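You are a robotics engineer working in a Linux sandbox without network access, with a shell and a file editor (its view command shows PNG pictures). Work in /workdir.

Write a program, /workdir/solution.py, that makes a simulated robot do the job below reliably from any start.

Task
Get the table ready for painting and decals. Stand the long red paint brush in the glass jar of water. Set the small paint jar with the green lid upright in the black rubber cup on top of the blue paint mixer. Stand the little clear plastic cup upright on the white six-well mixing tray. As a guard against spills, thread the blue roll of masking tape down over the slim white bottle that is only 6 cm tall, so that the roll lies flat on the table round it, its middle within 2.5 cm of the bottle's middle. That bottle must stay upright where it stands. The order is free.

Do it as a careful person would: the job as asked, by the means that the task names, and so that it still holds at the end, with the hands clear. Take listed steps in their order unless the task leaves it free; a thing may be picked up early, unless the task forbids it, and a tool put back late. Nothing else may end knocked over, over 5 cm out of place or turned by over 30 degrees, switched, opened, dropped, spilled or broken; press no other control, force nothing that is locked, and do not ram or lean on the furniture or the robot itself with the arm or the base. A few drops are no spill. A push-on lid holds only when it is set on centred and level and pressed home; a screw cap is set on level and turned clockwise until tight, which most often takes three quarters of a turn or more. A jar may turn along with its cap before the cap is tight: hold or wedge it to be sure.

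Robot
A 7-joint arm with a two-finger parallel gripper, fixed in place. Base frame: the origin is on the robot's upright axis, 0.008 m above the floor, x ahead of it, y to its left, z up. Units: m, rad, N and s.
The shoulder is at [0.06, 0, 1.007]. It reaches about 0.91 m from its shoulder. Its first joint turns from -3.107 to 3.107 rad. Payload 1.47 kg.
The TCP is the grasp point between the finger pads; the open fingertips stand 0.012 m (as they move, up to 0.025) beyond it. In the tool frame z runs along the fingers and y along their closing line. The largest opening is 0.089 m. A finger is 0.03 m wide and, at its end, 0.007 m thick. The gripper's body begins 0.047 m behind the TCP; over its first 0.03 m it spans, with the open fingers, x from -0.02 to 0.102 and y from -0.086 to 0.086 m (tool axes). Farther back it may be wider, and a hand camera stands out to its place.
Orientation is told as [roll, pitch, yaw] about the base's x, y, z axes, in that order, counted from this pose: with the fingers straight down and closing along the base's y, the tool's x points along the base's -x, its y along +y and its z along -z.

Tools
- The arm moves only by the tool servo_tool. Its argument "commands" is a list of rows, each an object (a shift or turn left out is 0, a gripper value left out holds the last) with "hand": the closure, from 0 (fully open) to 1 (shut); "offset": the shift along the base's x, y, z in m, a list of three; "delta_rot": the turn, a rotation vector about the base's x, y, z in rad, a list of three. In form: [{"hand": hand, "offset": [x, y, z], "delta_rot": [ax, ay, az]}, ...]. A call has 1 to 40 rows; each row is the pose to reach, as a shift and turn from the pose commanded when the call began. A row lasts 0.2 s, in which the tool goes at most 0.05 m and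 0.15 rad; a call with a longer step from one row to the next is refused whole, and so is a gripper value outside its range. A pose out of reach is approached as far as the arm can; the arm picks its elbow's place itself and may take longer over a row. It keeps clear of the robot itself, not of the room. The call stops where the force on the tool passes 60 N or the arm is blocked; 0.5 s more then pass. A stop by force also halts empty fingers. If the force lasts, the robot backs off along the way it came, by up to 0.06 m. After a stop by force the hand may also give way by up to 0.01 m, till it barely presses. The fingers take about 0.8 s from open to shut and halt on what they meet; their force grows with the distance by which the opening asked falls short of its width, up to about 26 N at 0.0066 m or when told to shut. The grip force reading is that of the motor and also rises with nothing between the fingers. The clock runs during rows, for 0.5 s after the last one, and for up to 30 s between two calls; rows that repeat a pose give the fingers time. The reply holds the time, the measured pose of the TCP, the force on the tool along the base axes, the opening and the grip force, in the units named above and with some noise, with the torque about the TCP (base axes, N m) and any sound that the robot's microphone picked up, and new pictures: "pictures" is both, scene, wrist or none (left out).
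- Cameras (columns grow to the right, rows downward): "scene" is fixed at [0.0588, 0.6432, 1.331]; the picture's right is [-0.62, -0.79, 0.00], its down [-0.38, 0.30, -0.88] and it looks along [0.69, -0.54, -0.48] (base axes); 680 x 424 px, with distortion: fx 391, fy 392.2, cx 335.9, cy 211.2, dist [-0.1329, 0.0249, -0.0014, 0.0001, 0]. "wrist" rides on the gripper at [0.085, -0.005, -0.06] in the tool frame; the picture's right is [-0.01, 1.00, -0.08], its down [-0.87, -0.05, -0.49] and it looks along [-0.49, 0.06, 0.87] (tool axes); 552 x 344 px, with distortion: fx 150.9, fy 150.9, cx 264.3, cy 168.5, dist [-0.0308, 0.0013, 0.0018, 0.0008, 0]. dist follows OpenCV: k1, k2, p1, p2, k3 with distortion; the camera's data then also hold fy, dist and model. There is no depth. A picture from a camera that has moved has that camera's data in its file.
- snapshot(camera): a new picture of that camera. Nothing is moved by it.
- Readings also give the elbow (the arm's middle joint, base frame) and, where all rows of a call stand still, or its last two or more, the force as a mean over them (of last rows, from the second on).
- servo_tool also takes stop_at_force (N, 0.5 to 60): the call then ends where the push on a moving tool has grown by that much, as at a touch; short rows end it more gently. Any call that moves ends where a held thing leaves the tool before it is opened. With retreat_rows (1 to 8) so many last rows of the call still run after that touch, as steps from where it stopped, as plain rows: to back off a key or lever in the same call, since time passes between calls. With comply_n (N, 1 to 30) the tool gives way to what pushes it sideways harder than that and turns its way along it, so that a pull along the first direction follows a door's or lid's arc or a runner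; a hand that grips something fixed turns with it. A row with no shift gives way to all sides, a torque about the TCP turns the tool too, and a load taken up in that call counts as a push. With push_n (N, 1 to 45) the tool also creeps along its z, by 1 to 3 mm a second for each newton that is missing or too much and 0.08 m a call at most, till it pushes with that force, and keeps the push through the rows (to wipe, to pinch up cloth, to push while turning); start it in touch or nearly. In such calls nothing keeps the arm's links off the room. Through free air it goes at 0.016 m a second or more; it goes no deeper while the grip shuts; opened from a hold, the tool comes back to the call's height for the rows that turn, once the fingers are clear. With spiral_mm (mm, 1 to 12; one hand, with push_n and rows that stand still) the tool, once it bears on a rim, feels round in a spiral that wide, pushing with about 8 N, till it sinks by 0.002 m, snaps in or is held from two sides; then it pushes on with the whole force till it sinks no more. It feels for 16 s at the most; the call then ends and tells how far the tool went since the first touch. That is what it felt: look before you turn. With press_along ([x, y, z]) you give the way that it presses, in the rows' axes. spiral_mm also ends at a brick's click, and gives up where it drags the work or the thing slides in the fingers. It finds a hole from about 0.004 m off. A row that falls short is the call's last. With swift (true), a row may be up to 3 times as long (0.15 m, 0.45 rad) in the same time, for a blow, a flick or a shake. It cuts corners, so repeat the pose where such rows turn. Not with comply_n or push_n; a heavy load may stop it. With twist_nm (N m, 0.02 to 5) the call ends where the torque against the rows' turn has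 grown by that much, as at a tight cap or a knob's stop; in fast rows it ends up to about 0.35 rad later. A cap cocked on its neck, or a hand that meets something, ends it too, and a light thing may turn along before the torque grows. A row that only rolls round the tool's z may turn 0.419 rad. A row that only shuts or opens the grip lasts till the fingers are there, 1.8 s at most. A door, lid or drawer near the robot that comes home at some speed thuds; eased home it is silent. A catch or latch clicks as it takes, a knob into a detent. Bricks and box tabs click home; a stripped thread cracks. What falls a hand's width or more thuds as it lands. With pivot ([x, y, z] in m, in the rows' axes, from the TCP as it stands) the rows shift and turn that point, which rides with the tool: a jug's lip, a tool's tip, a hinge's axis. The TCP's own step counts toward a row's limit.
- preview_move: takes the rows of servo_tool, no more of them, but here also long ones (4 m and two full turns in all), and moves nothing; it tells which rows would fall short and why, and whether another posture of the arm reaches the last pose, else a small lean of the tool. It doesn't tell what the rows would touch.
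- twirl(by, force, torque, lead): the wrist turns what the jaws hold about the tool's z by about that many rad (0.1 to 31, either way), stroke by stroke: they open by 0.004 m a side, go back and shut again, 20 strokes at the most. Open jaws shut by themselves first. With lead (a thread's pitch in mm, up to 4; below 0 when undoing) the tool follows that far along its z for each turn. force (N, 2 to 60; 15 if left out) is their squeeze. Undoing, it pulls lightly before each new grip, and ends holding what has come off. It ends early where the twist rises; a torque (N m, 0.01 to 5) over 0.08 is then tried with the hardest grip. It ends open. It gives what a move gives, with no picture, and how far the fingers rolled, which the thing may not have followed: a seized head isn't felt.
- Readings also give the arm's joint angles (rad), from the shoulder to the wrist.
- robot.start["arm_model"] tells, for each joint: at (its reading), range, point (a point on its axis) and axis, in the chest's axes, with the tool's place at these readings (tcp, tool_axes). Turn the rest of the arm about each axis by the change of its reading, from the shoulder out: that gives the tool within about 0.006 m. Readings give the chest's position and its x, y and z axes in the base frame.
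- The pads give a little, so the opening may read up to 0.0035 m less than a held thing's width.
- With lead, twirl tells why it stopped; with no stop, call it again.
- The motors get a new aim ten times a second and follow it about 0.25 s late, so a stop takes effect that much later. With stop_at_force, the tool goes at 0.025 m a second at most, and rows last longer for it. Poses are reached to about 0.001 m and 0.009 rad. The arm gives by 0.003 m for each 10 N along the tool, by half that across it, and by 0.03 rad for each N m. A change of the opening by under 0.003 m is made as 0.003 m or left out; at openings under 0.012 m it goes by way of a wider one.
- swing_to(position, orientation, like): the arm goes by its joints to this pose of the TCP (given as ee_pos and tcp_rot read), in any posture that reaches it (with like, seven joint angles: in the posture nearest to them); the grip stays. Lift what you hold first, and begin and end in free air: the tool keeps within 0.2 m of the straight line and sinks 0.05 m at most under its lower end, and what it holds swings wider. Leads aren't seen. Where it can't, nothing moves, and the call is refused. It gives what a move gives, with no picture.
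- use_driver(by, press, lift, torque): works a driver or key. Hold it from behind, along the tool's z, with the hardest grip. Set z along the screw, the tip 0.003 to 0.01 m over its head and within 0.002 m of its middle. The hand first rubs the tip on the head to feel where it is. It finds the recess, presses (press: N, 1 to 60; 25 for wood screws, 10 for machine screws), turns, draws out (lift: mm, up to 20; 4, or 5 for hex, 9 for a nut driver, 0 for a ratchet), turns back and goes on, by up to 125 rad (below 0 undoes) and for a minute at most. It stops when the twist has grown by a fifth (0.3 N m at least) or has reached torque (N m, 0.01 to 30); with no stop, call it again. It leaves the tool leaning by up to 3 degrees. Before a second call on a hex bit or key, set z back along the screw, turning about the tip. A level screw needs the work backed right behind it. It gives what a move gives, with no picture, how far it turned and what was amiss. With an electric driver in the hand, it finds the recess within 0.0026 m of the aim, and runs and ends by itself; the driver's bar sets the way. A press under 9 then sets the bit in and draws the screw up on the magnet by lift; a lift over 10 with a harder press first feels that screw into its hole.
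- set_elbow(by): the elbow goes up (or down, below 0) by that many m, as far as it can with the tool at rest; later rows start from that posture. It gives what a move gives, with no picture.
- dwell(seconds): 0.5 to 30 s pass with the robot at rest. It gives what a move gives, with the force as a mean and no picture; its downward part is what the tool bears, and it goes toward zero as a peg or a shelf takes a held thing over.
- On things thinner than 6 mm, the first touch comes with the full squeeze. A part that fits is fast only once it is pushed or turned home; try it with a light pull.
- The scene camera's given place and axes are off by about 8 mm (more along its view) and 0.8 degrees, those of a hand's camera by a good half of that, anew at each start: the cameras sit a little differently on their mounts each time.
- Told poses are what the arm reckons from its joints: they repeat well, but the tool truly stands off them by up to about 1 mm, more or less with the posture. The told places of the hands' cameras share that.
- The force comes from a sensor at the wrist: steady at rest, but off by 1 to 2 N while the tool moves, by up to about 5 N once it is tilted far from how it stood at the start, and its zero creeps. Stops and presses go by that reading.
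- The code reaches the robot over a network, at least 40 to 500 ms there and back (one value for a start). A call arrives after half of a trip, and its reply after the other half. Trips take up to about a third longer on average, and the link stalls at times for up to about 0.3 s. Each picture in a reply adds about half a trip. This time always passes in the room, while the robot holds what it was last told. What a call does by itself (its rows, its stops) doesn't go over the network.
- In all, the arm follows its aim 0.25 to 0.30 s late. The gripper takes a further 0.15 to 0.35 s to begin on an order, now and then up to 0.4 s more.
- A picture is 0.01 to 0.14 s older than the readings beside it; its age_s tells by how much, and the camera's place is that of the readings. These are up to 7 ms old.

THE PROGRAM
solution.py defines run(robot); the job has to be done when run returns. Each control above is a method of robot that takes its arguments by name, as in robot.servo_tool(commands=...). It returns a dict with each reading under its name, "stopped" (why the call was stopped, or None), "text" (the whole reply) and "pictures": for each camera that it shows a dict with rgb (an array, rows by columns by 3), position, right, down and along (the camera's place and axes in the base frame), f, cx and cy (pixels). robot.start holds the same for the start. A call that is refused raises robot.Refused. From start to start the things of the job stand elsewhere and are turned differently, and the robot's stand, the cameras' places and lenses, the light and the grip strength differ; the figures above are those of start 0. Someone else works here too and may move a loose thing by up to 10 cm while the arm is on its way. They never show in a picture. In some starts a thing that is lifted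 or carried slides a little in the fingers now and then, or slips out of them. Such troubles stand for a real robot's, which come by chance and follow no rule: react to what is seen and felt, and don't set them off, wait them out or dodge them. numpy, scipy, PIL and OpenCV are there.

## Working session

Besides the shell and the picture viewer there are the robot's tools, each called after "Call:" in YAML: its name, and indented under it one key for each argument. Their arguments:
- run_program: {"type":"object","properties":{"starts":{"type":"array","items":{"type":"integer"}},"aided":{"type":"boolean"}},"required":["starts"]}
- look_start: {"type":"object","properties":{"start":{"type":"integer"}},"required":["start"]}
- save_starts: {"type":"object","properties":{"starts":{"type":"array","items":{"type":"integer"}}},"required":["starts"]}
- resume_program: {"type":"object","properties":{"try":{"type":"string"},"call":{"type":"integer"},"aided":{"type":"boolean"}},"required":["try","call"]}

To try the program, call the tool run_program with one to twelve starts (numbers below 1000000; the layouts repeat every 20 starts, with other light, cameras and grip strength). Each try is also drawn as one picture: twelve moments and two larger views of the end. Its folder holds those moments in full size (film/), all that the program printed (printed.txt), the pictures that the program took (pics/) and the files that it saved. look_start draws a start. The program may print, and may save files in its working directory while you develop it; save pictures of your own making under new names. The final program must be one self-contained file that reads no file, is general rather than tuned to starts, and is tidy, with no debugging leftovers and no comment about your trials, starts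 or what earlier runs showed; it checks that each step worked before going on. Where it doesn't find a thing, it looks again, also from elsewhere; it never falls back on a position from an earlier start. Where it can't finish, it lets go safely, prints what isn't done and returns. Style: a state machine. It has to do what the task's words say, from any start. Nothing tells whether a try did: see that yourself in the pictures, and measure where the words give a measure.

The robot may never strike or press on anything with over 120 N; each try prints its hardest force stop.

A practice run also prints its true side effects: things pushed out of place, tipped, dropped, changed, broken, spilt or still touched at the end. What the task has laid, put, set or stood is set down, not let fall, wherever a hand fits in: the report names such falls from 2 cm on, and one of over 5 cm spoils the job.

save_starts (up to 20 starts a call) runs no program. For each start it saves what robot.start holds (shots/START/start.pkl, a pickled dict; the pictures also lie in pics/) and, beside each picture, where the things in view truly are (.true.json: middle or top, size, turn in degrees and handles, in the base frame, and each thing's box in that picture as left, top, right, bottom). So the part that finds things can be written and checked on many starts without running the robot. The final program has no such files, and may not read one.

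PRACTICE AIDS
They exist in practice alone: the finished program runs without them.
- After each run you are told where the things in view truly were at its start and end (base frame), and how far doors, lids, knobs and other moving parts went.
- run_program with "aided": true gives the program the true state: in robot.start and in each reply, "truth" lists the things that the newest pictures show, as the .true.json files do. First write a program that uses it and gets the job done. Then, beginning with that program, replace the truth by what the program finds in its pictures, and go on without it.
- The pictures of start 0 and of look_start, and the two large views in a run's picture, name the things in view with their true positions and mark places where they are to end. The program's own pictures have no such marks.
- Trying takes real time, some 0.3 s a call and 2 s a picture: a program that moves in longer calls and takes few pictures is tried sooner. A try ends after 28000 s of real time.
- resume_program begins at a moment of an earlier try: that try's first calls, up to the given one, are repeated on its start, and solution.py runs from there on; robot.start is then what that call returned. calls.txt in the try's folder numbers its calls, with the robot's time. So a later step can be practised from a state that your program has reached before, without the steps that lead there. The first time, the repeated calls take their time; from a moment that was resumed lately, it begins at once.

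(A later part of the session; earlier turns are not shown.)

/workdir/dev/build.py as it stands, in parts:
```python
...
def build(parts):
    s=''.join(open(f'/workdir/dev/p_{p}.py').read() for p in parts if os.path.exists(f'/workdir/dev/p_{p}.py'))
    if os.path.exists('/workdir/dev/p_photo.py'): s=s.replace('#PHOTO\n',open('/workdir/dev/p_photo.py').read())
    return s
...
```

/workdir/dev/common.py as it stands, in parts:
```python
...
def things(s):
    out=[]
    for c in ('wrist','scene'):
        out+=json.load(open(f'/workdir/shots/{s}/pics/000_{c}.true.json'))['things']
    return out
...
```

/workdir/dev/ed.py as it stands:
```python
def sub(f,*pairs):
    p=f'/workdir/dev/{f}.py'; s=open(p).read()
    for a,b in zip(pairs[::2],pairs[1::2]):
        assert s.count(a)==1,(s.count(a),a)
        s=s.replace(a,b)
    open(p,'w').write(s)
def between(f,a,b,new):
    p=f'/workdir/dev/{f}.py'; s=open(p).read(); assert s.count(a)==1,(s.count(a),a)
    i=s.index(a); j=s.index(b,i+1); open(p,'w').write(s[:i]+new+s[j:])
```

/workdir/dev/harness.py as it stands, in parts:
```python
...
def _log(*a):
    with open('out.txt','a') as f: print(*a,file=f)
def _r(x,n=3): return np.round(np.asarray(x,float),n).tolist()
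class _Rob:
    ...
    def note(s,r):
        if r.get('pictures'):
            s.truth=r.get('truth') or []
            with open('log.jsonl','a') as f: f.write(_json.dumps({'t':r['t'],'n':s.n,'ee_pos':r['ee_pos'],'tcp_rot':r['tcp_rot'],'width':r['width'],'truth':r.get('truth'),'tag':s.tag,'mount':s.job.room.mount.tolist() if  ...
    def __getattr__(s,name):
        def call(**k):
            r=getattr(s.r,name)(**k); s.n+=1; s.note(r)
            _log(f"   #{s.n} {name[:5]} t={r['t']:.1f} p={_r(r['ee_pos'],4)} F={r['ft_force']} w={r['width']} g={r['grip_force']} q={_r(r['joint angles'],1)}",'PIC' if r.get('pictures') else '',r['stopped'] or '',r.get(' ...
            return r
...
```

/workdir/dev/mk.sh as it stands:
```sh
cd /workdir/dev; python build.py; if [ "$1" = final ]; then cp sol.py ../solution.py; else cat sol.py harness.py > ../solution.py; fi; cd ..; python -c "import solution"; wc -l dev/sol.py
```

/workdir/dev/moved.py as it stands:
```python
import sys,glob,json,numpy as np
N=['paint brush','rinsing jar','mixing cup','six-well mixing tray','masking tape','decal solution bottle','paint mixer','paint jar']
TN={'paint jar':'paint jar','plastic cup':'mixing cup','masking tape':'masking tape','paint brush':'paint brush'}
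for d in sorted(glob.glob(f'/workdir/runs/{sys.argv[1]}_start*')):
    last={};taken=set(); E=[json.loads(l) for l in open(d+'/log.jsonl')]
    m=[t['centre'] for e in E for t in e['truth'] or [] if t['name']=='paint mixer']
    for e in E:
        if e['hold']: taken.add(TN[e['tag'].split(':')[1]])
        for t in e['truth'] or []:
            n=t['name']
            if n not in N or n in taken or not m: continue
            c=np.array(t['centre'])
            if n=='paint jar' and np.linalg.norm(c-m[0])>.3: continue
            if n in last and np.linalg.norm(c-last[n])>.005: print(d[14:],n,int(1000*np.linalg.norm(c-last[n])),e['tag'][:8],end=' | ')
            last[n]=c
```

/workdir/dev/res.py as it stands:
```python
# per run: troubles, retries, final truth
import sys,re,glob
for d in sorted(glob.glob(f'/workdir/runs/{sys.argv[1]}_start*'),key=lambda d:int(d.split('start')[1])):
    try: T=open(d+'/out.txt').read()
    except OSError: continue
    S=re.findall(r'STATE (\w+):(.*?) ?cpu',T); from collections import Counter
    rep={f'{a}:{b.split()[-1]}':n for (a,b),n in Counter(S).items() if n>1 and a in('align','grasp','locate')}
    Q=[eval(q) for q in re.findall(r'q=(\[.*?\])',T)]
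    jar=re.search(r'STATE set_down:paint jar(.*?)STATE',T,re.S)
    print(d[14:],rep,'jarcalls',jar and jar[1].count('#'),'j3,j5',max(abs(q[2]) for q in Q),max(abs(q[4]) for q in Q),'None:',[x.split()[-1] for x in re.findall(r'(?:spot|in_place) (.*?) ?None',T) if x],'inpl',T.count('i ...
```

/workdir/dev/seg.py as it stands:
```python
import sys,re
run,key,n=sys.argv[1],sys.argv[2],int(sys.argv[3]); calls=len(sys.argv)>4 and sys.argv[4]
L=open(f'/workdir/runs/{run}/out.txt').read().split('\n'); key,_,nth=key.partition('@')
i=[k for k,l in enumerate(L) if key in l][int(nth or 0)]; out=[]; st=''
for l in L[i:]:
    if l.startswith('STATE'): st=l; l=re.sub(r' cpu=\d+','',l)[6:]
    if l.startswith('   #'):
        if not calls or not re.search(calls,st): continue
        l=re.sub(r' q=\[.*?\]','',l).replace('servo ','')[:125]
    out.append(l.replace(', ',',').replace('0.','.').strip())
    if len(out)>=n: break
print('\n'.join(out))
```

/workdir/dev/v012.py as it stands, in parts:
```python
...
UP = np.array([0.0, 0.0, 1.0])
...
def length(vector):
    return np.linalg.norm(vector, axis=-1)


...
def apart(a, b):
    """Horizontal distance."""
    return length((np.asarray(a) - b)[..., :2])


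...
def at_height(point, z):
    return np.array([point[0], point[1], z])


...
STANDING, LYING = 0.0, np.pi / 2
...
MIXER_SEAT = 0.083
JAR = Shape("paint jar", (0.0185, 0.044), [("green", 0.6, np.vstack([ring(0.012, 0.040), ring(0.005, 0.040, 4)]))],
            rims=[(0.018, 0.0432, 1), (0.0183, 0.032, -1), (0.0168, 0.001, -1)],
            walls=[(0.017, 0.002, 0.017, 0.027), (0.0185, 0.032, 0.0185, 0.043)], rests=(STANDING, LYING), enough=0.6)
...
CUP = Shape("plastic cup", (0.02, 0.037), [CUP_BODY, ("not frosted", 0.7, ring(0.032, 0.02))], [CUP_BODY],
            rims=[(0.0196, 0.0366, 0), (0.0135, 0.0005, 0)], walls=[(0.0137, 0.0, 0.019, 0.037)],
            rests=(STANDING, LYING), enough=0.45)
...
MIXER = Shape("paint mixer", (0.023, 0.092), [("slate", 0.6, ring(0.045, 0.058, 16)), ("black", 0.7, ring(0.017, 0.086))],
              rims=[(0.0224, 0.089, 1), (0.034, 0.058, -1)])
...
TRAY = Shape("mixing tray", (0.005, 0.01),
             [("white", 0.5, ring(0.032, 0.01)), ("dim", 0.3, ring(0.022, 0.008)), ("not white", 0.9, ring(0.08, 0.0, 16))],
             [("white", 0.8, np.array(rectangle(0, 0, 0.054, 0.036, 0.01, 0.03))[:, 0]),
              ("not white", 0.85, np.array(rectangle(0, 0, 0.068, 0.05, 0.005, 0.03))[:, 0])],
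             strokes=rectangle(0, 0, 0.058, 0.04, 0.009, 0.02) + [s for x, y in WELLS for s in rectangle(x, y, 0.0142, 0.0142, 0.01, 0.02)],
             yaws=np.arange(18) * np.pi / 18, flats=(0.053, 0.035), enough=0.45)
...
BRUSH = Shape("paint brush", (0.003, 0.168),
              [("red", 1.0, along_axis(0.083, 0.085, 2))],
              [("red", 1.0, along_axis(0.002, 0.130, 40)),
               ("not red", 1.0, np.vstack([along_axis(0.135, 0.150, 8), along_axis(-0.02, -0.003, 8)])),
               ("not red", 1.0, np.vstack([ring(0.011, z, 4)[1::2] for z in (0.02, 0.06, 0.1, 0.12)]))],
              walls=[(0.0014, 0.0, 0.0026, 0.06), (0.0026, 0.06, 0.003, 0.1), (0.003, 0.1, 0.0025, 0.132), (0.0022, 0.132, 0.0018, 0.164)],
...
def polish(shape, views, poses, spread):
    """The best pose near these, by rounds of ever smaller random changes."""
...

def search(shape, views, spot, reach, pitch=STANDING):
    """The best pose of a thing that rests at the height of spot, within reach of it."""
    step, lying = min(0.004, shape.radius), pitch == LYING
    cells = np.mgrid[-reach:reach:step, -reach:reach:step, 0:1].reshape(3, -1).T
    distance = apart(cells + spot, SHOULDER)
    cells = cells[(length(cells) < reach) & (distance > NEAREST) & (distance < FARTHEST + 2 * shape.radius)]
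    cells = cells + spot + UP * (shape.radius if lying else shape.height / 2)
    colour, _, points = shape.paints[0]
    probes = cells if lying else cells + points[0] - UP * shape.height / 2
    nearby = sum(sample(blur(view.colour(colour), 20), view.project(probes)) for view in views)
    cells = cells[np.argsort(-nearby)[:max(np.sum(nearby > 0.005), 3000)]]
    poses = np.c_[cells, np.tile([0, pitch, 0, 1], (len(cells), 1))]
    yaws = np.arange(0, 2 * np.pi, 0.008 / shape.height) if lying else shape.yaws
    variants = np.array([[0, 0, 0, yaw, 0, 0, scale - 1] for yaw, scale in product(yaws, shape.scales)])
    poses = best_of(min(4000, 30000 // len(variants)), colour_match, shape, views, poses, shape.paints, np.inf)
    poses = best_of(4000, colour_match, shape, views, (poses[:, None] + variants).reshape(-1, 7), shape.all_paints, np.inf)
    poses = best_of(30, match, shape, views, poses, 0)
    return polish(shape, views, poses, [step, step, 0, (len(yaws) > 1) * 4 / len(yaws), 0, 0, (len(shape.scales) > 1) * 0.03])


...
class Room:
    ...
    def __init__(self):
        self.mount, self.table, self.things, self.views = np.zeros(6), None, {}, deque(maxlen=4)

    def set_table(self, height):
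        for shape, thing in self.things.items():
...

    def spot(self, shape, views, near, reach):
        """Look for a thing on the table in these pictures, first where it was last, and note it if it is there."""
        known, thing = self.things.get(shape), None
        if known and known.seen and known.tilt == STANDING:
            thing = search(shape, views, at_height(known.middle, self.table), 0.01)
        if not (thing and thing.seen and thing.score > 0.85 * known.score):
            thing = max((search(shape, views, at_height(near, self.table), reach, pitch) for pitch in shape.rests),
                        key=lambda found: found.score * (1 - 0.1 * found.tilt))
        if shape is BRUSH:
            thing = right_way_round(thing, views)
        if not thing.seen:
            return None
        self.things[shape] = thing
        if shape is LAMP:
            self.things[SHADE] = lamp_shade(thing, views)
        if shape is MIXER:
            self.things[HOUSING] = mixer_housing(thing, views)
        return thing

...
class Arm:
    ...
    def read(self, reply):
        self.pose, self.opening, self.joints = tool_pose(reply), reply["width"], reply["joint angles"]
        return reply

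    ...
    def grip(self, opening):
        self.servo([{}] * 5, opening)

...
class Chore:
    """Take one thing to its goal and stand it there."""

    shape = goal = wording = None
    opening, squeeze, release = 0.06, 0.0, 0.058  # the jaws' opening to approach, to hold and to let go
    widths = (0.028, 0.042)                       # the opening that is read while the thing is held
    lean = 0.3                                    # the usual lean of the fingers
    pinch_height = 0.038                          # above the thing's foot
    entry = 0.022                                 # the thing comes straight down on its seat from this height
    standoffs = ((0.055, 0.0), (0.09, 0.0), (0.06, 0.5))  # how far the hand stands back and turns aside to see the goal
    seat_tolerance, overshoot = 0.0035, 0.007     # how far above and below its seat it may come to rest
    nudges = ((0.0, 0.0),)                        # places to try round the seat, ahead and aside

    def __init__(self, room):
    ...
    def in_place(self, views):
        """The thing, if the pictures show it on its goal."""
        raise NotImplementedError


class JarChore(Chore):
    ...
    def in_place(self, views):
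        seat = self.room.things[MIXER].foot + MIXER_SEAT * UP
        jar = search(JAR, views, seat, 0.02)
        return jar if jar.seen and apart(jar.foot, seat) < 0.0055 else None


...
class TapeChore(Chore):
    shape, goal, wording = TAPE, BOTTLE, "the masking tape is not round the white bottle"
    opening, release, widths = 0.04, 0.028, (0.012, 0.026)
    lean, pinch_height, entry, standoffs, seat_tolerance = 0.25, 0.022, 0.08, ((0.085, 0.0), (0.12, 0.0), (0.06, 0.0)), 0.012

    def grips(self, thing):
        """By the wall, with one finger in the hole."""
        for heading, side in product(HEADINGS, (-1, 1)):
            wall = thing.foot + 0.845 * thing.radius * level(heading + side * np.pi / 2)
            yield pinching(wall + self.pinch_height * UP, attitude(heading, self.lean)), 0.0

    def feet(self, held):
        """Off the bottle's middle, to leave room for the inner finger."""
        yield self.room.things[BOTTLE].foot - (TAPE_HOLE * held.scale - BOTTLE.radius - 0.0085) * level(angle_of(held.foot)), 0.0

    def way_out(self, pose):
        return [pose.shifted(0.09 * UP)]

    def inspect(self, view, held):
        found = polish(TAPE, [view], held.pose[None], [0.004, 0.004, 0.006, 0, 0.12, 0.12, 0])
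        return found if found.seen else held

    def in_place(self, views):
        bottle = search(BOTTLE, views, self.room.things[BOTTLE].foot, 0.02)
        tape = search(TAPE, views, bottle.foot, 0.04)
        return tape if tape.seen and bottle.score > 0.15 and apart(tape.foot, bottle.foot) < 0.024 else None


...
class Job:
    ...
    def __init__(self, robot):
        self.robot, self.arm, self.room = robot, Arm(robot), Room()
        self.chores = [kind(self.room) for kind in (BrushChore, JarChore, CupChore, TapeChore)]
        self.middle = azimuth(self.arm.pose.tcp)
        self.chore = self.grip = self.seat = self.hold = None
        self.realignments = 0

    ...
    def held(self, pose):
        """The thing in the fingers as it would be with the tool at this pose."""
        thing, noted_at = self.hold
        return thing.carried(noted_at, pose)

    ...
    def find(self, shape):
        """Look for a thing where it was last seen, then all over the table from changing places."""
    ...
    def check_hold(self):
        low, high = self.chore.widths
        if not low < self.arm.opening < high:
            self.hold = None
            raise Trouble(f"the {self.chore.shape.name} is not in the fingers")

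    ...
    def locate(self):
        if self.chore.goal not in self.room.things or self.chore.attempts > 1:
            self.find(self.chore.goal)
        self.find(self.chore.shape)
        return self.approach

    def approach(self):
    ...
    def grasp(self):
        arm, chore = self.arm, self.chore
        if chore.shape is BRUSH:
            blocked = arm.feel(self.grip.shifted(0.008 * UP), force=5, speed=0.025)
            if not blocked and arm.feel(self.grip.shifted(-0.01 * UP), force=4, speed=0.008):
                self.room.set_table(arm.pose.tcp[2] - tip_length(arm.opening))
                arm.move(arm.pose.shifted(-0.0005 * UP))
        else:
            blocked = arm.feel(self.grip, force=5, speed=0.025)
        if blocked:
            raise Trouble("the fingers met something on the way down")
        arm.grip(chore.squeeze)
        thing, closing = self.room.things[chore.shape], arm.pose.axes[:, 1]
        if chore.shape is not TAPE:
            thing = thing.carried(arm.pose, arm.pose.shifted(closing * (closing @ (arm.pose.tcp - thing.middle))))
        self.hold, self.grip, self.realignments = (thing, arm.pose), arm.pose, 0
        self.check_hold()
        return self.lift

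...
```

```bash
cd /workdir/dev && python - <<'EOF'
from ed import *
sub('p_see','''    return polish(shape, views, poses, [step, step, 0, (len(yaws) > 1) * 4 / len(yaws), 0, 0, (len(shape.scales) > 1) * 0.03])
''','''    return settle(shape, views, poses)
''','''def search(shape''','''def settle(shape, views, poses):
    """The best pose near these that keeps their height and tilt."""
    step = min(0.004, shape.radius)
    yaw = 0.005 / shape.height if poses[0, 4] == LYING else 0.2 * (len(shape.yaws) > 1)
    return polish(shape, views, poses, [step, step, 0, yaw, 0, 0, 0.03 * (len(shape.scales) > 1)])


def search(shape''')
between('p_room','    def spot(self','        if shape is BRUSH:','''    def perches(self, shape):
        """Places off the table where a dropped thing may have come to rest: (spot, reach)."""
        if shape is CUP and TRAY in self.things:
            yield self.things[TRAY].top, 0.06
            yield self.things[TRAY].middle, 0.06
        if shape is JAR and MIXER in self.things:
            yield self.things[MIXER].foot + (MIXER_SEAT + 0.002) * UP, 0.015

    def spot(self, shape, views, near, reach):
        """Look for a thing in these pictures, first where it was last, and note it if it is there."""
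        known = self.things.get(shape)
        thing = settle(shape, views, known.pose[None]) if known and known.seen else None
        if not (thing and thing.seen and thing.score > 0.85 * known.score):
            areas = [(at_height(near, self.table), reach)]
            areas += [(spot, span) for spot, span in self.perches(shape) if shape in self.handled and apart(spot, near) < reach]
            thing = max((search(shape, views, *area, pitch) for area, pitch in product(areas, shape.rests)),
                        key=lambda found: found.score * (1 - 0.1 * found.tilt * (shape not in self.handled)))
''')
sub('p_room','''{}, deque(maxlen=4)
''','''{}, deque(maxlen=4)
        self.handled = set()
''')
sub('p_job',
'''    opening, squeeze, release = 0.06, 0.0, 0.058  # the jaws' opening to approach, to hold and to let go
''','''    opening, squeeze, release = 0.06, 0.0, 0.058  # the jaws' opening to approach, to hold and to let go
''',
'''    lean, pinch_height, entry, standoffs, seat_tolerance = 0.25, 0.022, 0.08, ((0.085, 0.0), (0.12, 0.0), (0.06, 0.0)), 0.012
''','''    lean, pinch_height, entry, seat_tolerance = 0.27, 0.025, 0.08, 0.012
    standoffs = ((0.085, 0.0), (0.12, 0.0), (0.06, 0.0))
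''','BOTTLE.radius - 0.0085)','BOTTLE.radius - 0.007)',
'''        if self.chore.goal not in self.room.things or self.chore.attempts > 1:
            self.find(self.chore.goal)
        self.find(self.chore.shape)
        return self.approach
''','''        chore, room = self.chore, self.room
        if chore.goal not in room.things or chore.shape in room.handled:
            self.find(chore.goal)
        if chore.shape in room.handled and (thing := chore.in_place(list(room.views)[-2:])):
            room.things[chore.shape], chore.done = thing, True
            return self.choose
        self.find(chore.shape)
        return self.approach
''',
'''        if not low < self.arm.opening < high:
            self.hold = None
            raise''','''        if not low < self.arm.opening < high:
            raise''',
'''        arm.grip(chore.squeeze)
''','''        arm.grip(chore.squeeze)
        self.room.handled.add(chore.shape)
''',
'''        self.hold = None
        arm.grip(min(''','''        if self.hold:
            self.room.things[self.chore.shape], self.hold = self.held(arm.pose), None
        arm.grip(min(''')
s=open('harness.py').read()
s=s.replace("            r=getattr(s.r,name)(**k); s.n+=1; s.note(r)","            r=_inject(s,name,k) or getattr(s.r,name)(**k); s.n+=1; s.note(r)")
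s+='''
_DROP=False; _ST={}
def _inject(s,name,k):
    j=s.job
    if not _DROP or name!='servo_tool' or not j.hold or s.tag.split(':')[0] not in('lift','align','set_down'): return None
    n=j.chore.shape.name
    if n not in _ST: _ST[n]=np.random.default_rng(int(s.start['pictures']['wrist']['rgb'].sum())+len(_ST)).uniform(.035,{'paint brush':.55,'paint jar':.25,'plastic cup':.5,'masking tape':.22}[n])
    if _ST[n] is None: return None
    prev=np.zeros(3)
    for i,row in enumerate(k['commands']):
        o=np.array(row.get('offset',[0,0,0])); _ST[n]-=length(o-prev); prev=o
        if _ST[n]<0:
            _ST[n]=None; s.r.servo_tool(commands=k['commands'][:i+1]+[dict(row,hand=float(1-(j.arm.opening+.02)/.089))]*4)
            r=s.r.servo_tool(commands=[{'hand':float(1-j.chore.squeeze/.089)}]*4); s.n+=1
            _log('DROP',n,_r(r['ee_pos'])); return dict(r,stopped='INJECTED: the held thing left the tool')
'''
open('harness.py','w').write(s)
open('mk.sh','w').write('''cd /workdir/dev; python build.py; if [ "$1" = final ]; then cp sol.py ../solution.py; else cat sol.py harness.py > ../solution.py; fi; if [ "$1" = drop ]; then echo "_DROP=True" >> ../solution.py; fi; cd ..; python -c "import solution"; wc -l dev/sol.py\n''')
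EOF
sh mk.sh drop
```

```text
1264 dev/sol.py
```

Call:
run_program:
  starts: [22,23,25,27,29,33]
  aided: true

```text
start 22: the program ran to its end; ended at 95 s after 42 calls; force stops 0; side effects: brush red was dropped, not set down; picture: runs/013_start22/film.png
truly, at the start (base frame, m): paint brush middle [0.315, -0.249, 0.765], turned 80.0 degrees; rinsing jar middle [0.481, -0.598, 0.803], turned -95.0 degrees; paint jar middle [0.37, -0.401, 0.782], turned -108.0 degrees; rubber cup of the mixer top [0.361, -0.521, 0.845], turned -93.0 degrees; mixing cup middle [0.283, -0.144, 0.78], turned -140.0 degrees; six-well mixing tray middle [0.692, -0.207, 0.767], turned -90.0 degrees; masking tape middle [0.418, -0.214, 0.774], turned -93.0 degrees; white work table top [0.528, 0.131, 0.762], turned -93.0 degrees; decal solution bottle middle [0.482, -0.317, 0.792], turned -93.0 degrees; model seat middle [0.443, -0.132, 0.774], turned 84.0 degrees; front seat base middle [0.343, -0.062, 0.767], turned -31.0 degrees; model seat middle [0.465, -0.136, 0.774], turned 77.0 degrees; nipper handle middle [0.428, -0.064, 0.768], turned to -0.0 degrees (shut 0.0, open 19.0); seat painting stick middle [0.453, -0.134, 0.763], turned -9.0 degrees; bottle cap middle [0.482, -0.317, 0.82], turned -93.0 degrees; sprue nippers middle [0.418, -0.032, 0.768], turned -93.0 degrees
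truly, at the end (base frame, m): paint brush middle [0.49, -0.613, 0.836], turned 118.0 degrees; rinsing jar middle [0.481, -0.598, 0.803], turned -95.0 degrees; paint jar middle [0.37, -0.401, 0.782], turned -108.0 degrees; rubber cup of the mixer top [0.361, -0.521, 0.845], turned -93.0 degrees; mixing cup middle [0.283, -0.144, 0.78], turned -140.0 degrees; six-well mixing tray middle [0.692, -0.207, 0.767], turned -90.0 degrees; masking tape middle [0.418, -0.214, 0.774], turned -93.0 degrees; white work table top [0.528, 0.131, 0.762], turned -93.0 degrees; decal solution bottle middle [0.482, -0.317, 0.792], turned -93.0 degrees; paint mixer plug middle [0.41, -0.722, 0.902], turned 177.0 degrees; desk lamp middle [0.589, -0.506, 0.989], turned -143.0 degrees; mixer cup middle [0.361, -0.521, 0.843], slid to -0.0 (shut 0.0, open 0.004); paint mixer cord middle [0.407, -0.665, 0.791]; desk lamp switch middle [0.595, -0.592, 0.783], slid to -0.0 (shut 0.0, open 0.002); desk lamp plug middle [0.679, -0.737, 0.902], turned 177.0 degrees; paint mixer middle [0.361, -0.521, 0.798], turned -93.0 degrees
truly, parts that move: nipper handle turns from 0 (shut) to 19 (open) degrees: -0 at the start, -0 to -0 on the way, -0 at the end; mixer cup slides from 0 (shut) to 4 (open) mm: -0 at the start, -0 to -0 on the way, -0 at the end; mixer switch turns from -14 (shut) to 14 (open) degrees: -14 at the start, -14 to -14 on the way, -14 at the end; desk lamp switch slides from 0 (shut) to 2 (open) mm: -0 at the start, -0 to -0 on the way, -0 at the end
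set_down: INJECTED: the held thing left the tool
recover: the arm fell short
Not done: the brush is not in the glass jar.
Not done: the paint jar is not in the mixer's cup.
Not done: the plastic cup is not on the mixing tray.
Not done: the masking tape is not round the white bottle.

start 23: the program ran to its end; ended at 1058 s after 535 calls; force stops 0; side effects: paint olive tipped; cup tipped; brush red was dropped, not set down; masking tape was let fall 5 cm into its place; picture: runs/013_start23/film.png
truly, at the start (base frame, m): paint brush middle [0.507, 0.094, 0.77], turned -28.0 degrees; rinsing jar middle [0.811, 0.102, 0.808], turned -49.0 degrees; paint jar middle [0.574, 0.141, 0.788], turned -46.0 degrees; rubber cup of the mixer top [0.678, 0.051, 0.85], turned -40.0 degrees; mixing cup middle [0.409, 0.182, 0.786], turned 67.0 degrees; six-well mixing tray middle [0.594, 0.492, 0.772], turned -147.0 degrees; masking tape middle [0.466, 0.281, 0.78], turned -40.0 degrees; white work table top [0.256, 0.575, 0.767], turned -40.0 degrees; decal solution bottle middle [0.588, 0.27, 0.798], turned -40.0 degrees; bottle cap middle [0.588, 0.27, 0.825], turned -40.0 degrees; model seat middle [0.416, 0.349, 0.78], turned 137.0 degrees; jar lid middle [0.541, 0.401, 0.805], turned -25.0 degrees; model seat middle [0.432, 0.365, 0.78], turned 130.0 degrees; model seat middle [0.449, 0.381, 0.78], turned 135.0 degrees; seat painting stick middle [0.423, 0.356, 0.768], turned 44.0 degrees; model seat middle [0.466, 0.397, 0.78], turned 139.0 degrees
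truly, at the end (base frame, m): paint brush middle [0.642, 0.144, 0.81], turned 145.0 degrees; rinsing jar middle [0.811, 0.102, 0.808], turned -49.0 degrees; paint jar middle [0.558, 0.21, 0.785], turned 5.0 degrees; rubber cup of the mixer top [0.678, 0.051, 0.85], turned -40.0 degrees; mixing cup middle [0.506, 0.486, 0.784], turned -134.0 degrees; six-well mixing tray middle [0.594, 0.492, 0.772], turned -147.0 degrees; masking tape middle [0.491, 0.288, 0.78], turned 32.0 degrees; white work table top [0.256, 0.575, 0.767], turned -40.0 degrees; decal solution bottle middle [0.588, 0.27, 0.798], turned -40.0 degrees; front seat base middle [0.3, 0.311, 0.773], turned 22.0 degrees; model seat middle [0.416, 0.349, 0.78], turned 137.0 degrees; seat painting stick middle [0.423, 0.356, 0.768], turned 44.0 degrees; model seat middle [0.432, 0.365, 0.78], turned 130.0 degrees; nipper handle middle [0.352, 0.378, 0.774], turned to -0.0 degrees (shut 0.0, open 19.0); jar lid middle [0.555, 0.227, 0.785], turned 5.0 degrees; bottle cap middle [0.588, 0.27, 0.825], turned -40.0 degrees
truly, parts that move: nipper handle turns from 0 (shut) to 19 (open) degrees: -0 at the start, -0 to -0 on the way, -0 at the end; mixer cup slides from 0 (shut) to 4 (open) mm: -0 at the start, -0 to -0 on the way, -0 at the end; mixer switch turns from -14 (shut) to 14 (open) degrees: -14 at the start, -14 to -14 on the way, -14 at the end; leaf of the pointed tweezers turns from 0 (shut) to 1 (open) degrees: -0 at the start, -0 to -0 on the way, -0 at the end; desk lamp switch slides from 0 (shut) to 2 (open) mm: -0 at the start, -0 to -0 on the way, -0 at the end
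align: INJECTED: the held thing left the tool
locate: the paint brush is not to be seen
align: INJECTED: the held thing left the tool
align: stopped in row 2: the arm was blocked (hand on something outside); the commanded pose is now the measured one
align: stopped in row 20: the arm was blocked (hand on something outside); the commanded pose is now the measured one
align: INJECTED: the held thing left the tool
align: INJECTED: the held thing left the tool
set_down: the masking tape does not come to rest on its place
set_down: the masking tape does not come to rest on its place
locate: the paint brush is not to be seen
locate: the paint jar is not to be seen
set_down: the masking tape does not come to rest on its place
set_down: the masking tape does not come to rest on its place
set_down: the masking tape does not come to rest on its place
Not done: the brush is not in the glass jar.
Not done: the paint jar is not in the mixer's cup.
Not done: the masking tape is not round the white bottle.

start 25: the program ran to its end; ended at 137 s after 57 calls; force stops 0; side effects: none; picture: runs/013_start25/film.png
truly, at the start (base frame, m): paint brush middle [0.45, 0.034, 0.773], turned 139.0 degrees; rinsing jar middle [0.764, -0.032, 0.811], turned -37.0 degrees; paint jar middle [0.544, 0.046, 0.79], turned -44.0 degrees; rubber cup of the mixer top [0.63, -0.058, 0.853], turned -50.0 degrees; mixing cup middle [0.338, 0.137, 0.789], turned -29.0 degrees; six-well mixing tray middle [0.678, 0.379, 0.775], turned -138.0 degrees; masking tape middle [0.463, 0.206, 0.783], turned -50.0 degrees; decal solution bottle middle [0.58, 0.174, 0.8], turned -50.0 degrees; mixer cup middle [0.63, -0.058, 0.852], slid to -0.0 (shut 0.0, open 0.004); jar lid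 middle [0.544, 0.046, 0.808], turned -44.0 degrees; paint mixer middle [0.63, -0.058, 0.806], turned -50.0 degrees; bottle cap middle [0.58, 0.174, 0.828], turned -50.0 degrees; paint mixer plug middle [0.803, -0.172, 0.91], turned -140.0 degrees
truly, at the end (base frame, m): paint brush middle [0.762, -0.134, 0.779], turned -170.0 degrees; rinsing jar middle [0.764, -0.032, 0.811], turned -37.0 degrees; paint jar middle [0.544, 0.046, 0.79], turned -44.0 degrees; rubber cup of the mixer top [0.63, -0.058, 0.853], turned -50.0 degrees; mixing cup middle [0.338, 0.137, 0.789], turned -29.0 degrees; six-well mixing tray middle [0.678, 0.379, 0.775], turned -138.0 degrees; masking tape middle [0.463, 0.206, 0.783], turned -50.0 degrees; white work table top [0.308, 0.532, 0.77], turned -50.0 degrees; decal solution bottle middle [0.58, 0.174, 0.8], turned -50.0 degrees; paint mixer plug middle [0.803, -0.172, 0.91], turned -140.0 degrees; paint mixer cord middle [0.762, -0.132, 0.799]; mixer cup middle [0.63, -0.058, 0.852], slid to -0.0 (shut 0.0, open 0.004); paint mixer middle [0.63, -0.058, 0.806], turned -50.0 degrees; desk lamp switch middle [0.85, 0.05, 0.792], slid to -0.0 (shut 0.0, open 0.002); desk lamp middle [0.787, 0.109, 0.998], turned -100.0 degrees; jar lid middle [0.544, 0.046, 0.808], turned -44.0 degrees
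truly, parts that move: mixer cup slides from 0 (shut) to 4 (open) mm: -0 at the start, -0 to -0 on the way, -0 at the end; mixer switch turns from -14 (shut) to 14 (open) degrees: -14 at the start, -14 to -14 on the way, -14 at the end; nipper handle turns from 0 (shut) to 19 (open) degrees: -0 at the start, -0 to -0 on the way, -0 at the end; desk lamp switch slides from 0 (shut) to 2 (open) mm: -0 at the start, -0 to -0 on the way, -0 at the end
set_down: INJECTED: the held thing left the tool
approach: stopped in row 9: the arm was blocked; the commanded pose is now the measured one
recover: stopped in row 2: the arm was blocked; the commanded pose is now the measured one
Not done: the brush is not in the glass jar.
Not done: the paint jar is not in the mixer's cup.
Not done: the plastic cup is not on the mixing tray.
Not done: the masking tape is not round the white bottle.

start 27: the program ran to its end; ended at 927 s after 377 calls; force stops 0; side effects: decal set tipped; paint olive tipped; mixer tipped; cup tipped; mixer was pushed out of place; decal set was pushed out of place; picture: runs/013_start27/film.png
truly, at the start (base frame, m): paint brush middle [0.466, 0.094, 0.765], turned -44.0 degrees; rinsing jar middle [0.748, 0.115, 0.803], turned -29.0 degrees; paint jar middle [0.539, 0.14, 0.782], turned -31.0 degrees; rubber cup of the mixer top [0.627, 0.06, 0.845], turned -42.0 degrees; mixing cup middle [0.46, 0.179, 0.781], turned -60.0 degrees; six-well mixing tray middle [0.568, 0.553, 0.767], turned 64.0 degrees; masking tape middle [0.423, 0.297, 0.775], turned -42.0 degrees; decal solution bottle middle [0.544, 0.282, 0.792], turned -42.0 degrees; bottle cap middle [0.544, 0.282, 0.82], turned -42.0 degrees; jar lid middle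 [0.539, 0.14, 0.8], turned -31.0 degrees; jar lid middle [0.502, 0.415, 0.8], turned -27.0 degrees; mixer cup middle [0.627, 0.06, 0.844], slid to -0.0 (shut 0.0, open 0.004); paint jar middle [0.502, 0.415, 0.782], turned -27.0 degrees; model seat middle [0.375, 0.367, 0.775], turned 135.0 degrees; model seat middle [0.392, 0.383, 0.775], turned 128.0 degrees; model seat middle [0.409, 0.398, 0.775], turned 133.0 degrees
truly, at the end (base frame, m): paint brush middle [0.766, 0.114, 0.837], turned -7.0 degrees; rinsing jar middle [0.748, 0.115, 0.803], turned -29.0 degrees; paint jar middle [0.561, 0.102, 0.779], turned -7.0 degrees; rubber cup of the mixer top [0.626, -0.184, 0.674], turned -4.0 degrees; mixing cup middle [0.547, 0.556, 0.787], turned -95.0 degrees; six-well mixing tray middle [0.572, 0.549, 0.767], turned 65.0 degrees; masking tape middle [0.529, 0.227, 0.775], turned -43.0 degrees; white work table top [0.223, 0.598, 0.762], turned -42.0 degrees; decal solution bottle middle [0.555, 0.356, 0.776], turned 119.0 degrees; jar lid middle [0.562, 0.119, 0.78], turned -7.0 degrees; model seat middle [0.375, 0.367, 0.775], turned 135.0 degrees; model seat middle [0.392, 0.383, 0.775], turned 128.0 degrees; seat painting stick middle [0.382, 0.374, 0.763], turned 42.0 degrees; front seat base middle [0.258, 0.333, 0.767], turned 20.0 degrees; model seat middle [0.409, 0.398, 0.775], turned 133.0 degrees; jar lid middle [0.502, 0.415, 0.8], turned -27.0 degrees
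truly, parts that move: mixer cup slides from 0 (shut) to 4 (open) mm: -0 at the start, -0 to -0 on the way, -0 at the end; mixer switch turns from -14 (shut) to 14 (open) degrees: -14 at the start, -14 to -14 on the way, -14 at the end; nipper handle turns from 0 (shut) to 19 (open) degrees: -0 at the start, -0 to -0 on the way, -0 at the end; desk lamp switch slides from 0 (shut) to 2 (open) mm: -0 at the start, -0 to -0 on the way, -0 at the end; leaf of the pointed tweezers turns from 0 (shut) to 1 (open) degrees: -0 at the start, -0 to -0 on the way, -0 at the end
align: INJECTED: the held thing left the tool
align: INJECTED: the held thing left the tool
locate: the paint mixer is not to be seen
set_down: INJECTED: the held thing left the tool
set_down: INJECTED: the held thing left the tool
locate: the white bottle is not to be seen
locate: the paint mixer is not to be seen
locate: the white bottle is not to be seen
Not done: the paint jar is not in the mixer's cup.
Not done: the masking tape is not round the white bottle.

start 29: the program ran to its end; ended at 574 s after 241 calls; force stops 0; side effects: paint olive tipped; cup tipped; masking tape was let fall 5 cm into its place; picture: runs/013_start29/film.png
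truly, at the start (base frame, m): paint brush middle [0.333, 0.3, 0.763], turned -19.0 degrees; rinsing jar middle [0.558, 0.478, 0.8], turned -19.0 degrees; paint jar middle [0.376, 0.377, 0.78], turned 1.0 degrees; rubber cup of the mixer top [0.492, 0.357, 0.842], turned -5.0 degrees; mixing cup middle [0.093, 0.301, 0.778], turned -155.0 degrees; six-well mixing tray middle [0.227, 0.722, 0.764], turned -114.0 degrees; masking tape middle [0.186, 0.421, 0.771], turned -5.0 degrees; white work table top [-0.156, 0.539, 0.759], turned -5.0 degrees; decal solution bottle middle [0.291, 0.483, 0.79], turned -5.0 degrees; bottle cap middle [0.291, 0.483, 0.817], turned -5.0 degrees; front seat base middle [0.033, 0.349, 0.765], turned 57.0 degrees; nipper handle middle [0.037, 0.434, 0.766], turned to -0.0 degrees (shut 0.0, open 19.0); model seat middle [0.104, 0.475, 0.772], turned 179.0 degrees; sprue nippers middle [0.004, 0.425, 0.766], turned -5.0 degrees; model seat middle [0.106, 0.498, 0.772], turned 172.0 degrees; jar lid middle [0.177, 0.562, 0.797], turned 10.0 degrees
truly, at the end (base frame, m): paint brush middle [0.574, 0.487, 0.834], turned -147.0 degrees; rinsing jar middle [0.558, 0.478, 0.8], turned -19.0 degrees; paint jar middle [0.333, 0.362, 0.777], turned -148.0 degrees; rubber cup of the mixer top [0.492, 0.357, 0.842], turned -5.0 degrees; mixing cup middle [0.133, 0.483, 0.776], turned -14.0 degrees; six-well mixing tray middle [0.227, 0.722, 0.764], turned -114.0 degrees; masking tape middle [0.282, 0.464, 0.771], turned 62.0 degrees; white work table top [-0.156, 0.539, 0.759], turned -5.0 degrees; decal solution bottle middle [0.289, 0.482, 0.79], turned -5.0 degrees; jar lid middle [0.321, 0.375, 0.777], turned -148.0 degrees; bottle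 cap middle [0.289, 0.482, 0.817], turned -5.0 degrees; mixer cup middle [0.492, 0.357, 0.841], slid to -0.0 (shut 0.0, open 0.004); paint mixer middle [0.492, 0.357, 0.796], turned -5.0 degrees; model seat middle [0.102, 0.476, 0.772], turned 178.0 degrees; mixer switch middle [0.517, 0.293, 0.791], turned to -14.0 degrees (shut -14.0, open 14.0); jar lid middle [0.177, 0.562, 0.797], turned 10.0 degrees
truly, parts that move: nipper handle turns from 0 (shut) to 19 (open) degrees: -0 at the start, -0 to -0 on the way, -0 at the end; mixer cup slides from 0 (shut) to 4 (open) mm: -0 at the start, -0 to -0 on the way, -0 at the end; mixer switch turns from -14 (shut) to 14 (open) degrees: -14 at the start, -14 to -14 on the way, -14 at the end; desk lamp switch slides from 0 (shut) to 2 (open) mm: -0 at the start, -0 to -0 on the way, -0 at the end
align: INJECTED: the held thing left the tool
align: INJECTED: the held thing left the tool
align: stopped in row 18: the arm was blocked (hand on something outside); the commanded pose is now the measured one
align: stopped in row 18: the arm was blocked (hand on something outside); the commanded pose is now the measured one
align: INJECTED: the held thing left the tool
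set_down: INJECTED: the held thing left the tool
align: stopped in row 18: the arm was blocked (hand on something outside); the commanded pose is now the measured one
align: stopped in row 18: the arm was blocked (hand on something outside); the commanded pose is now the measured one
align: stopped in row 18: the arm was blocked (hand on something outside); the commanded pose is now the measured one
Not done: the paint jar is not in the mixer's cup.

start 33: the program ran to its end; ended at 448 s after 210 calls; force stops 0; side effects: none; picture: runs/013_start33/film.png
truly, at the start (base frame, m): paint brush middle [0.381, 0.082, 0.762], turned 123.0 degrees; rinsing jar middle [0.749, 0.059, 0.8], turned -25.0 degrees; paint jar middle [0.546, 0.091, 0.779], turned -59.0 degrees; rubber cup of the mixer top [0.626, -0.001, 0.842], turned -41.0 degrees; mixing cup middle [0.305, 0.2, 0.778], turned 14.0 degrees; six-well mixing tray middle [0.621, 0.493, 0.764], turned -8.0 degrees; masking tape middle [0.428, 0.235, 0.771], turned -123.0 degrees; white work table top [0.215, 0.532, 0.759], turned -41.0 degrees; decal solution bottle middle [0.541, 0.22, 0.789], turned -41.0 degrees; brush cap middle [0.225, 0.451, 0.798], turned 23.0 degrees; cement bottle middle [0.225, 0.451, 0.788], turned 23.0 degrees; spare wheel carrier middle [0.201, 0.391, 0.762], turned -41.0 degrees; model truck body middle [0.151, 0.502, 0.773], turned -13.0 degrees; rear seat base middle [0.144, 0.41, 0.763], turned -51.0 degrees; modelling mat middle [0.155, 0.463, 0.76], turned -41.0 degrees; leaf of the pointed tweezers middle [0.128, 0.414, 0.766], turned to -0.0 degrees (shut 0.0, open 1.0)
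truly, at the end (base frame, m): paint brush middle [0.766, 0.055, 0.834], turned 172.0 degrees; rinsing jar middle [0.749, 0.059, 0.8], turned -25.0 degrees; paint jar middle [0.625, -0.002, 0.862], turned -71.0 degrees; rubber cup of the mixer top [0.626, -0.001, 0.842], turned -41.0 degrees; mixing cup middle [0.42, 0.272, 0.778], turned -165.0 degrees; six-well mixing tray middle [0.621, 0.493, 0.764], turned -8.0 degrees; masking tape middle [0.54, 0.235, 0.771], turned -117.0 degrees; white work table top [0.215, 0.532, 0.759], turned -41.0 degrees; decal solution bottle middle [0.549, 0.224, 0.789], turned -22.0 degrees; bottle cap middle [0.549, 0.224, 0.817], turned -22.0 degrees; jar lid middle [0.625, -0.002, 0.88], turned -71.0 degrees; mixer cup middle [0.626, -0.001, 0.841], slid to -0.0 (shut 0.0, open 0.004); model seat middle [0.376, 0.306, 0.772], turned 135.0 degrees; paint mixer middle [0.626, -0.001, 0.795], turned -41.0 degrees; model seat middle [0.393, 0.322, 0.772], turned 128.0 degrees; seat painting stick middle [0.383, 0.313, 0.76], turned 42.0 degrees
truly, parts that move: leaf of the pointed tweezers turns from 0 (shut) to 1 (open) degrees: -0 at the start, -0 to -0 on the way, -0 at the end; nipper handle turns from 0 (shut) to 19 (open) degrees: -0 at the start, -0 to -0 on the way, -0 at the end; mixer cup slides from 0 (shut) to 4 (open) mm: -0 at the start, -0 to 0.1 on the way, -0 at the end; mixer switch turns from -14 (shut) to 14 (open) degrees: -14 at the start, -14 to -14 on the way, -14 at the end; desk lamp switch slides from 0 (shut) to 2 (open) mm: -0 at the start, -0 to -0 on the way, -0 at the end
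lift: the paint brush is not in the fingers
align: INJECTED: the held thing left the tool
set_down: INJECTED: the held thing left the tool
align: INJECTED: the held thing left the tool
set_down: INJECTED: the held thing left the tool
```

```bash
cd /workdir/dev; python seg.py 013_start29 'DROP paint jar' 36 'grasp|align|recover' | cut -c1-140 | awk '!/^seat/ || ++n%3==0'; echo; python seg.py 013_start27 'DROP paint jar' 9 'recover' | cut -c1-140
```

```text
DROP paint jar [.418,.342,.898]
PRINT align: INJECTED: the held thing left the tool
recover:paint jar
#93 t=219.1 p=[.4176,.3422,.8983] F=[.0,.1,-.1] w=.0577 g=.1
#94 t=22.4 p=[.4171,.3419,.9183] F=[.2,-.3,-.2] w=.0577 g=.1
choose:paint jar
locate:paint jar
spot  paint mixer s=.87 m=[.4908,.3572,.8063] tilt=0 yaw=0 sc=1.00 ERR=[-1.0,.0,1.0] ttilt=0
in_place None
weak paint jar s=.46 m=[.3401,.3654,.7817] tilt=0 yaw=0 sc=1.00 ERR=[9.0,2.0,5.0] ttilt=88
spot  paint jar s=.68 m=[.3305,.364,.7782] tilt=90 yaw=133 sc=1.00 ERR=[-1.0,1.0,1.0] ttilt=88
approach:paint jar
seat [.4999,.3534,.8787,.7232,.3881,-1.0783] cost=.016
grip [.324,.371,.79,-.147,.03,1.369] awk=.003 clut=.00
spot  paint jar s=.75 m=[.3291,.3644,.7782] tilt=90 yaw=134 sc=1.00 ERR=[-2.0,1.0,1.0] ttilt=88
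grasp:paint jar
#106 t=245.7 p=[.323,.3709,.7902] F=[.0,.1,.2] w=.0597 g=.1
#107 t=248.3 p=[.3229,.3709,.7903] F=[-.1,.1,.2] w=.0363 g=19.8
lift:paint jar
inspect paint jar s=.68 m=[.329,.3655,.8082] tilt=90 yaw=134 sc=1.00 ERR=[-2.0,3.0,1.0] ttilt=88 in tool [-.0062,.0007,.0131] [.99,-.01,-.15
align:paint jar
#110 t=255.3 p=[.5076,.2876,.897] F=[.1,.0,-.3] w=.0363 g=19.9  stopped in row 18: the arm was blocked (hand on
PRINT align: stopped in row 18: the arm was blocked (hand on something outside); the commanded pose is now the measured one
recover:paint jar
#111 t=259.9 p=[.3234,.3711,.8148] F=[.0,-.1,-.6] w=.0363 g=2.0
#112 t=263.6 p=[.3233,.3708,.7904] F=[-.2,-.3,.3] w=.0363 g=19.4  stopped in row 14: the force on the tool chan
#113 t=265.9 p=[.3233,.3708,.7904] F=[-.1,-.1,-.1] w=.0585 g=.0
#114 t=267.9 p=[.3226,.3709,.8795] F=[.2,.0,.4] w=.0585 g=.0
choose:paint jar
locate:paint jar
spot  paint mixer s=.84 m=[.4913,.3574,.8063] tilt=0 yaw=0 sc=1.00 ERR=[-1.0,.0,1.0] ttilt=0
in_place None

DROP paint jar [.553,.051,.915]
PRINT align: INJECTED: the held thing left the tool
recover:paint jar
#127 t=317.8 p=[.5531,.0511,.9147] F=[.6,-.1,-.5] w=.0581 g=.1
#128 t=319.1 p=[.5531,.0512,.9349] F=[.4,.0,-.7] w=.0583 g=.1
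choose:paint jar
locate:paint jar
spot paint mixer None
spot paint mixer None
```

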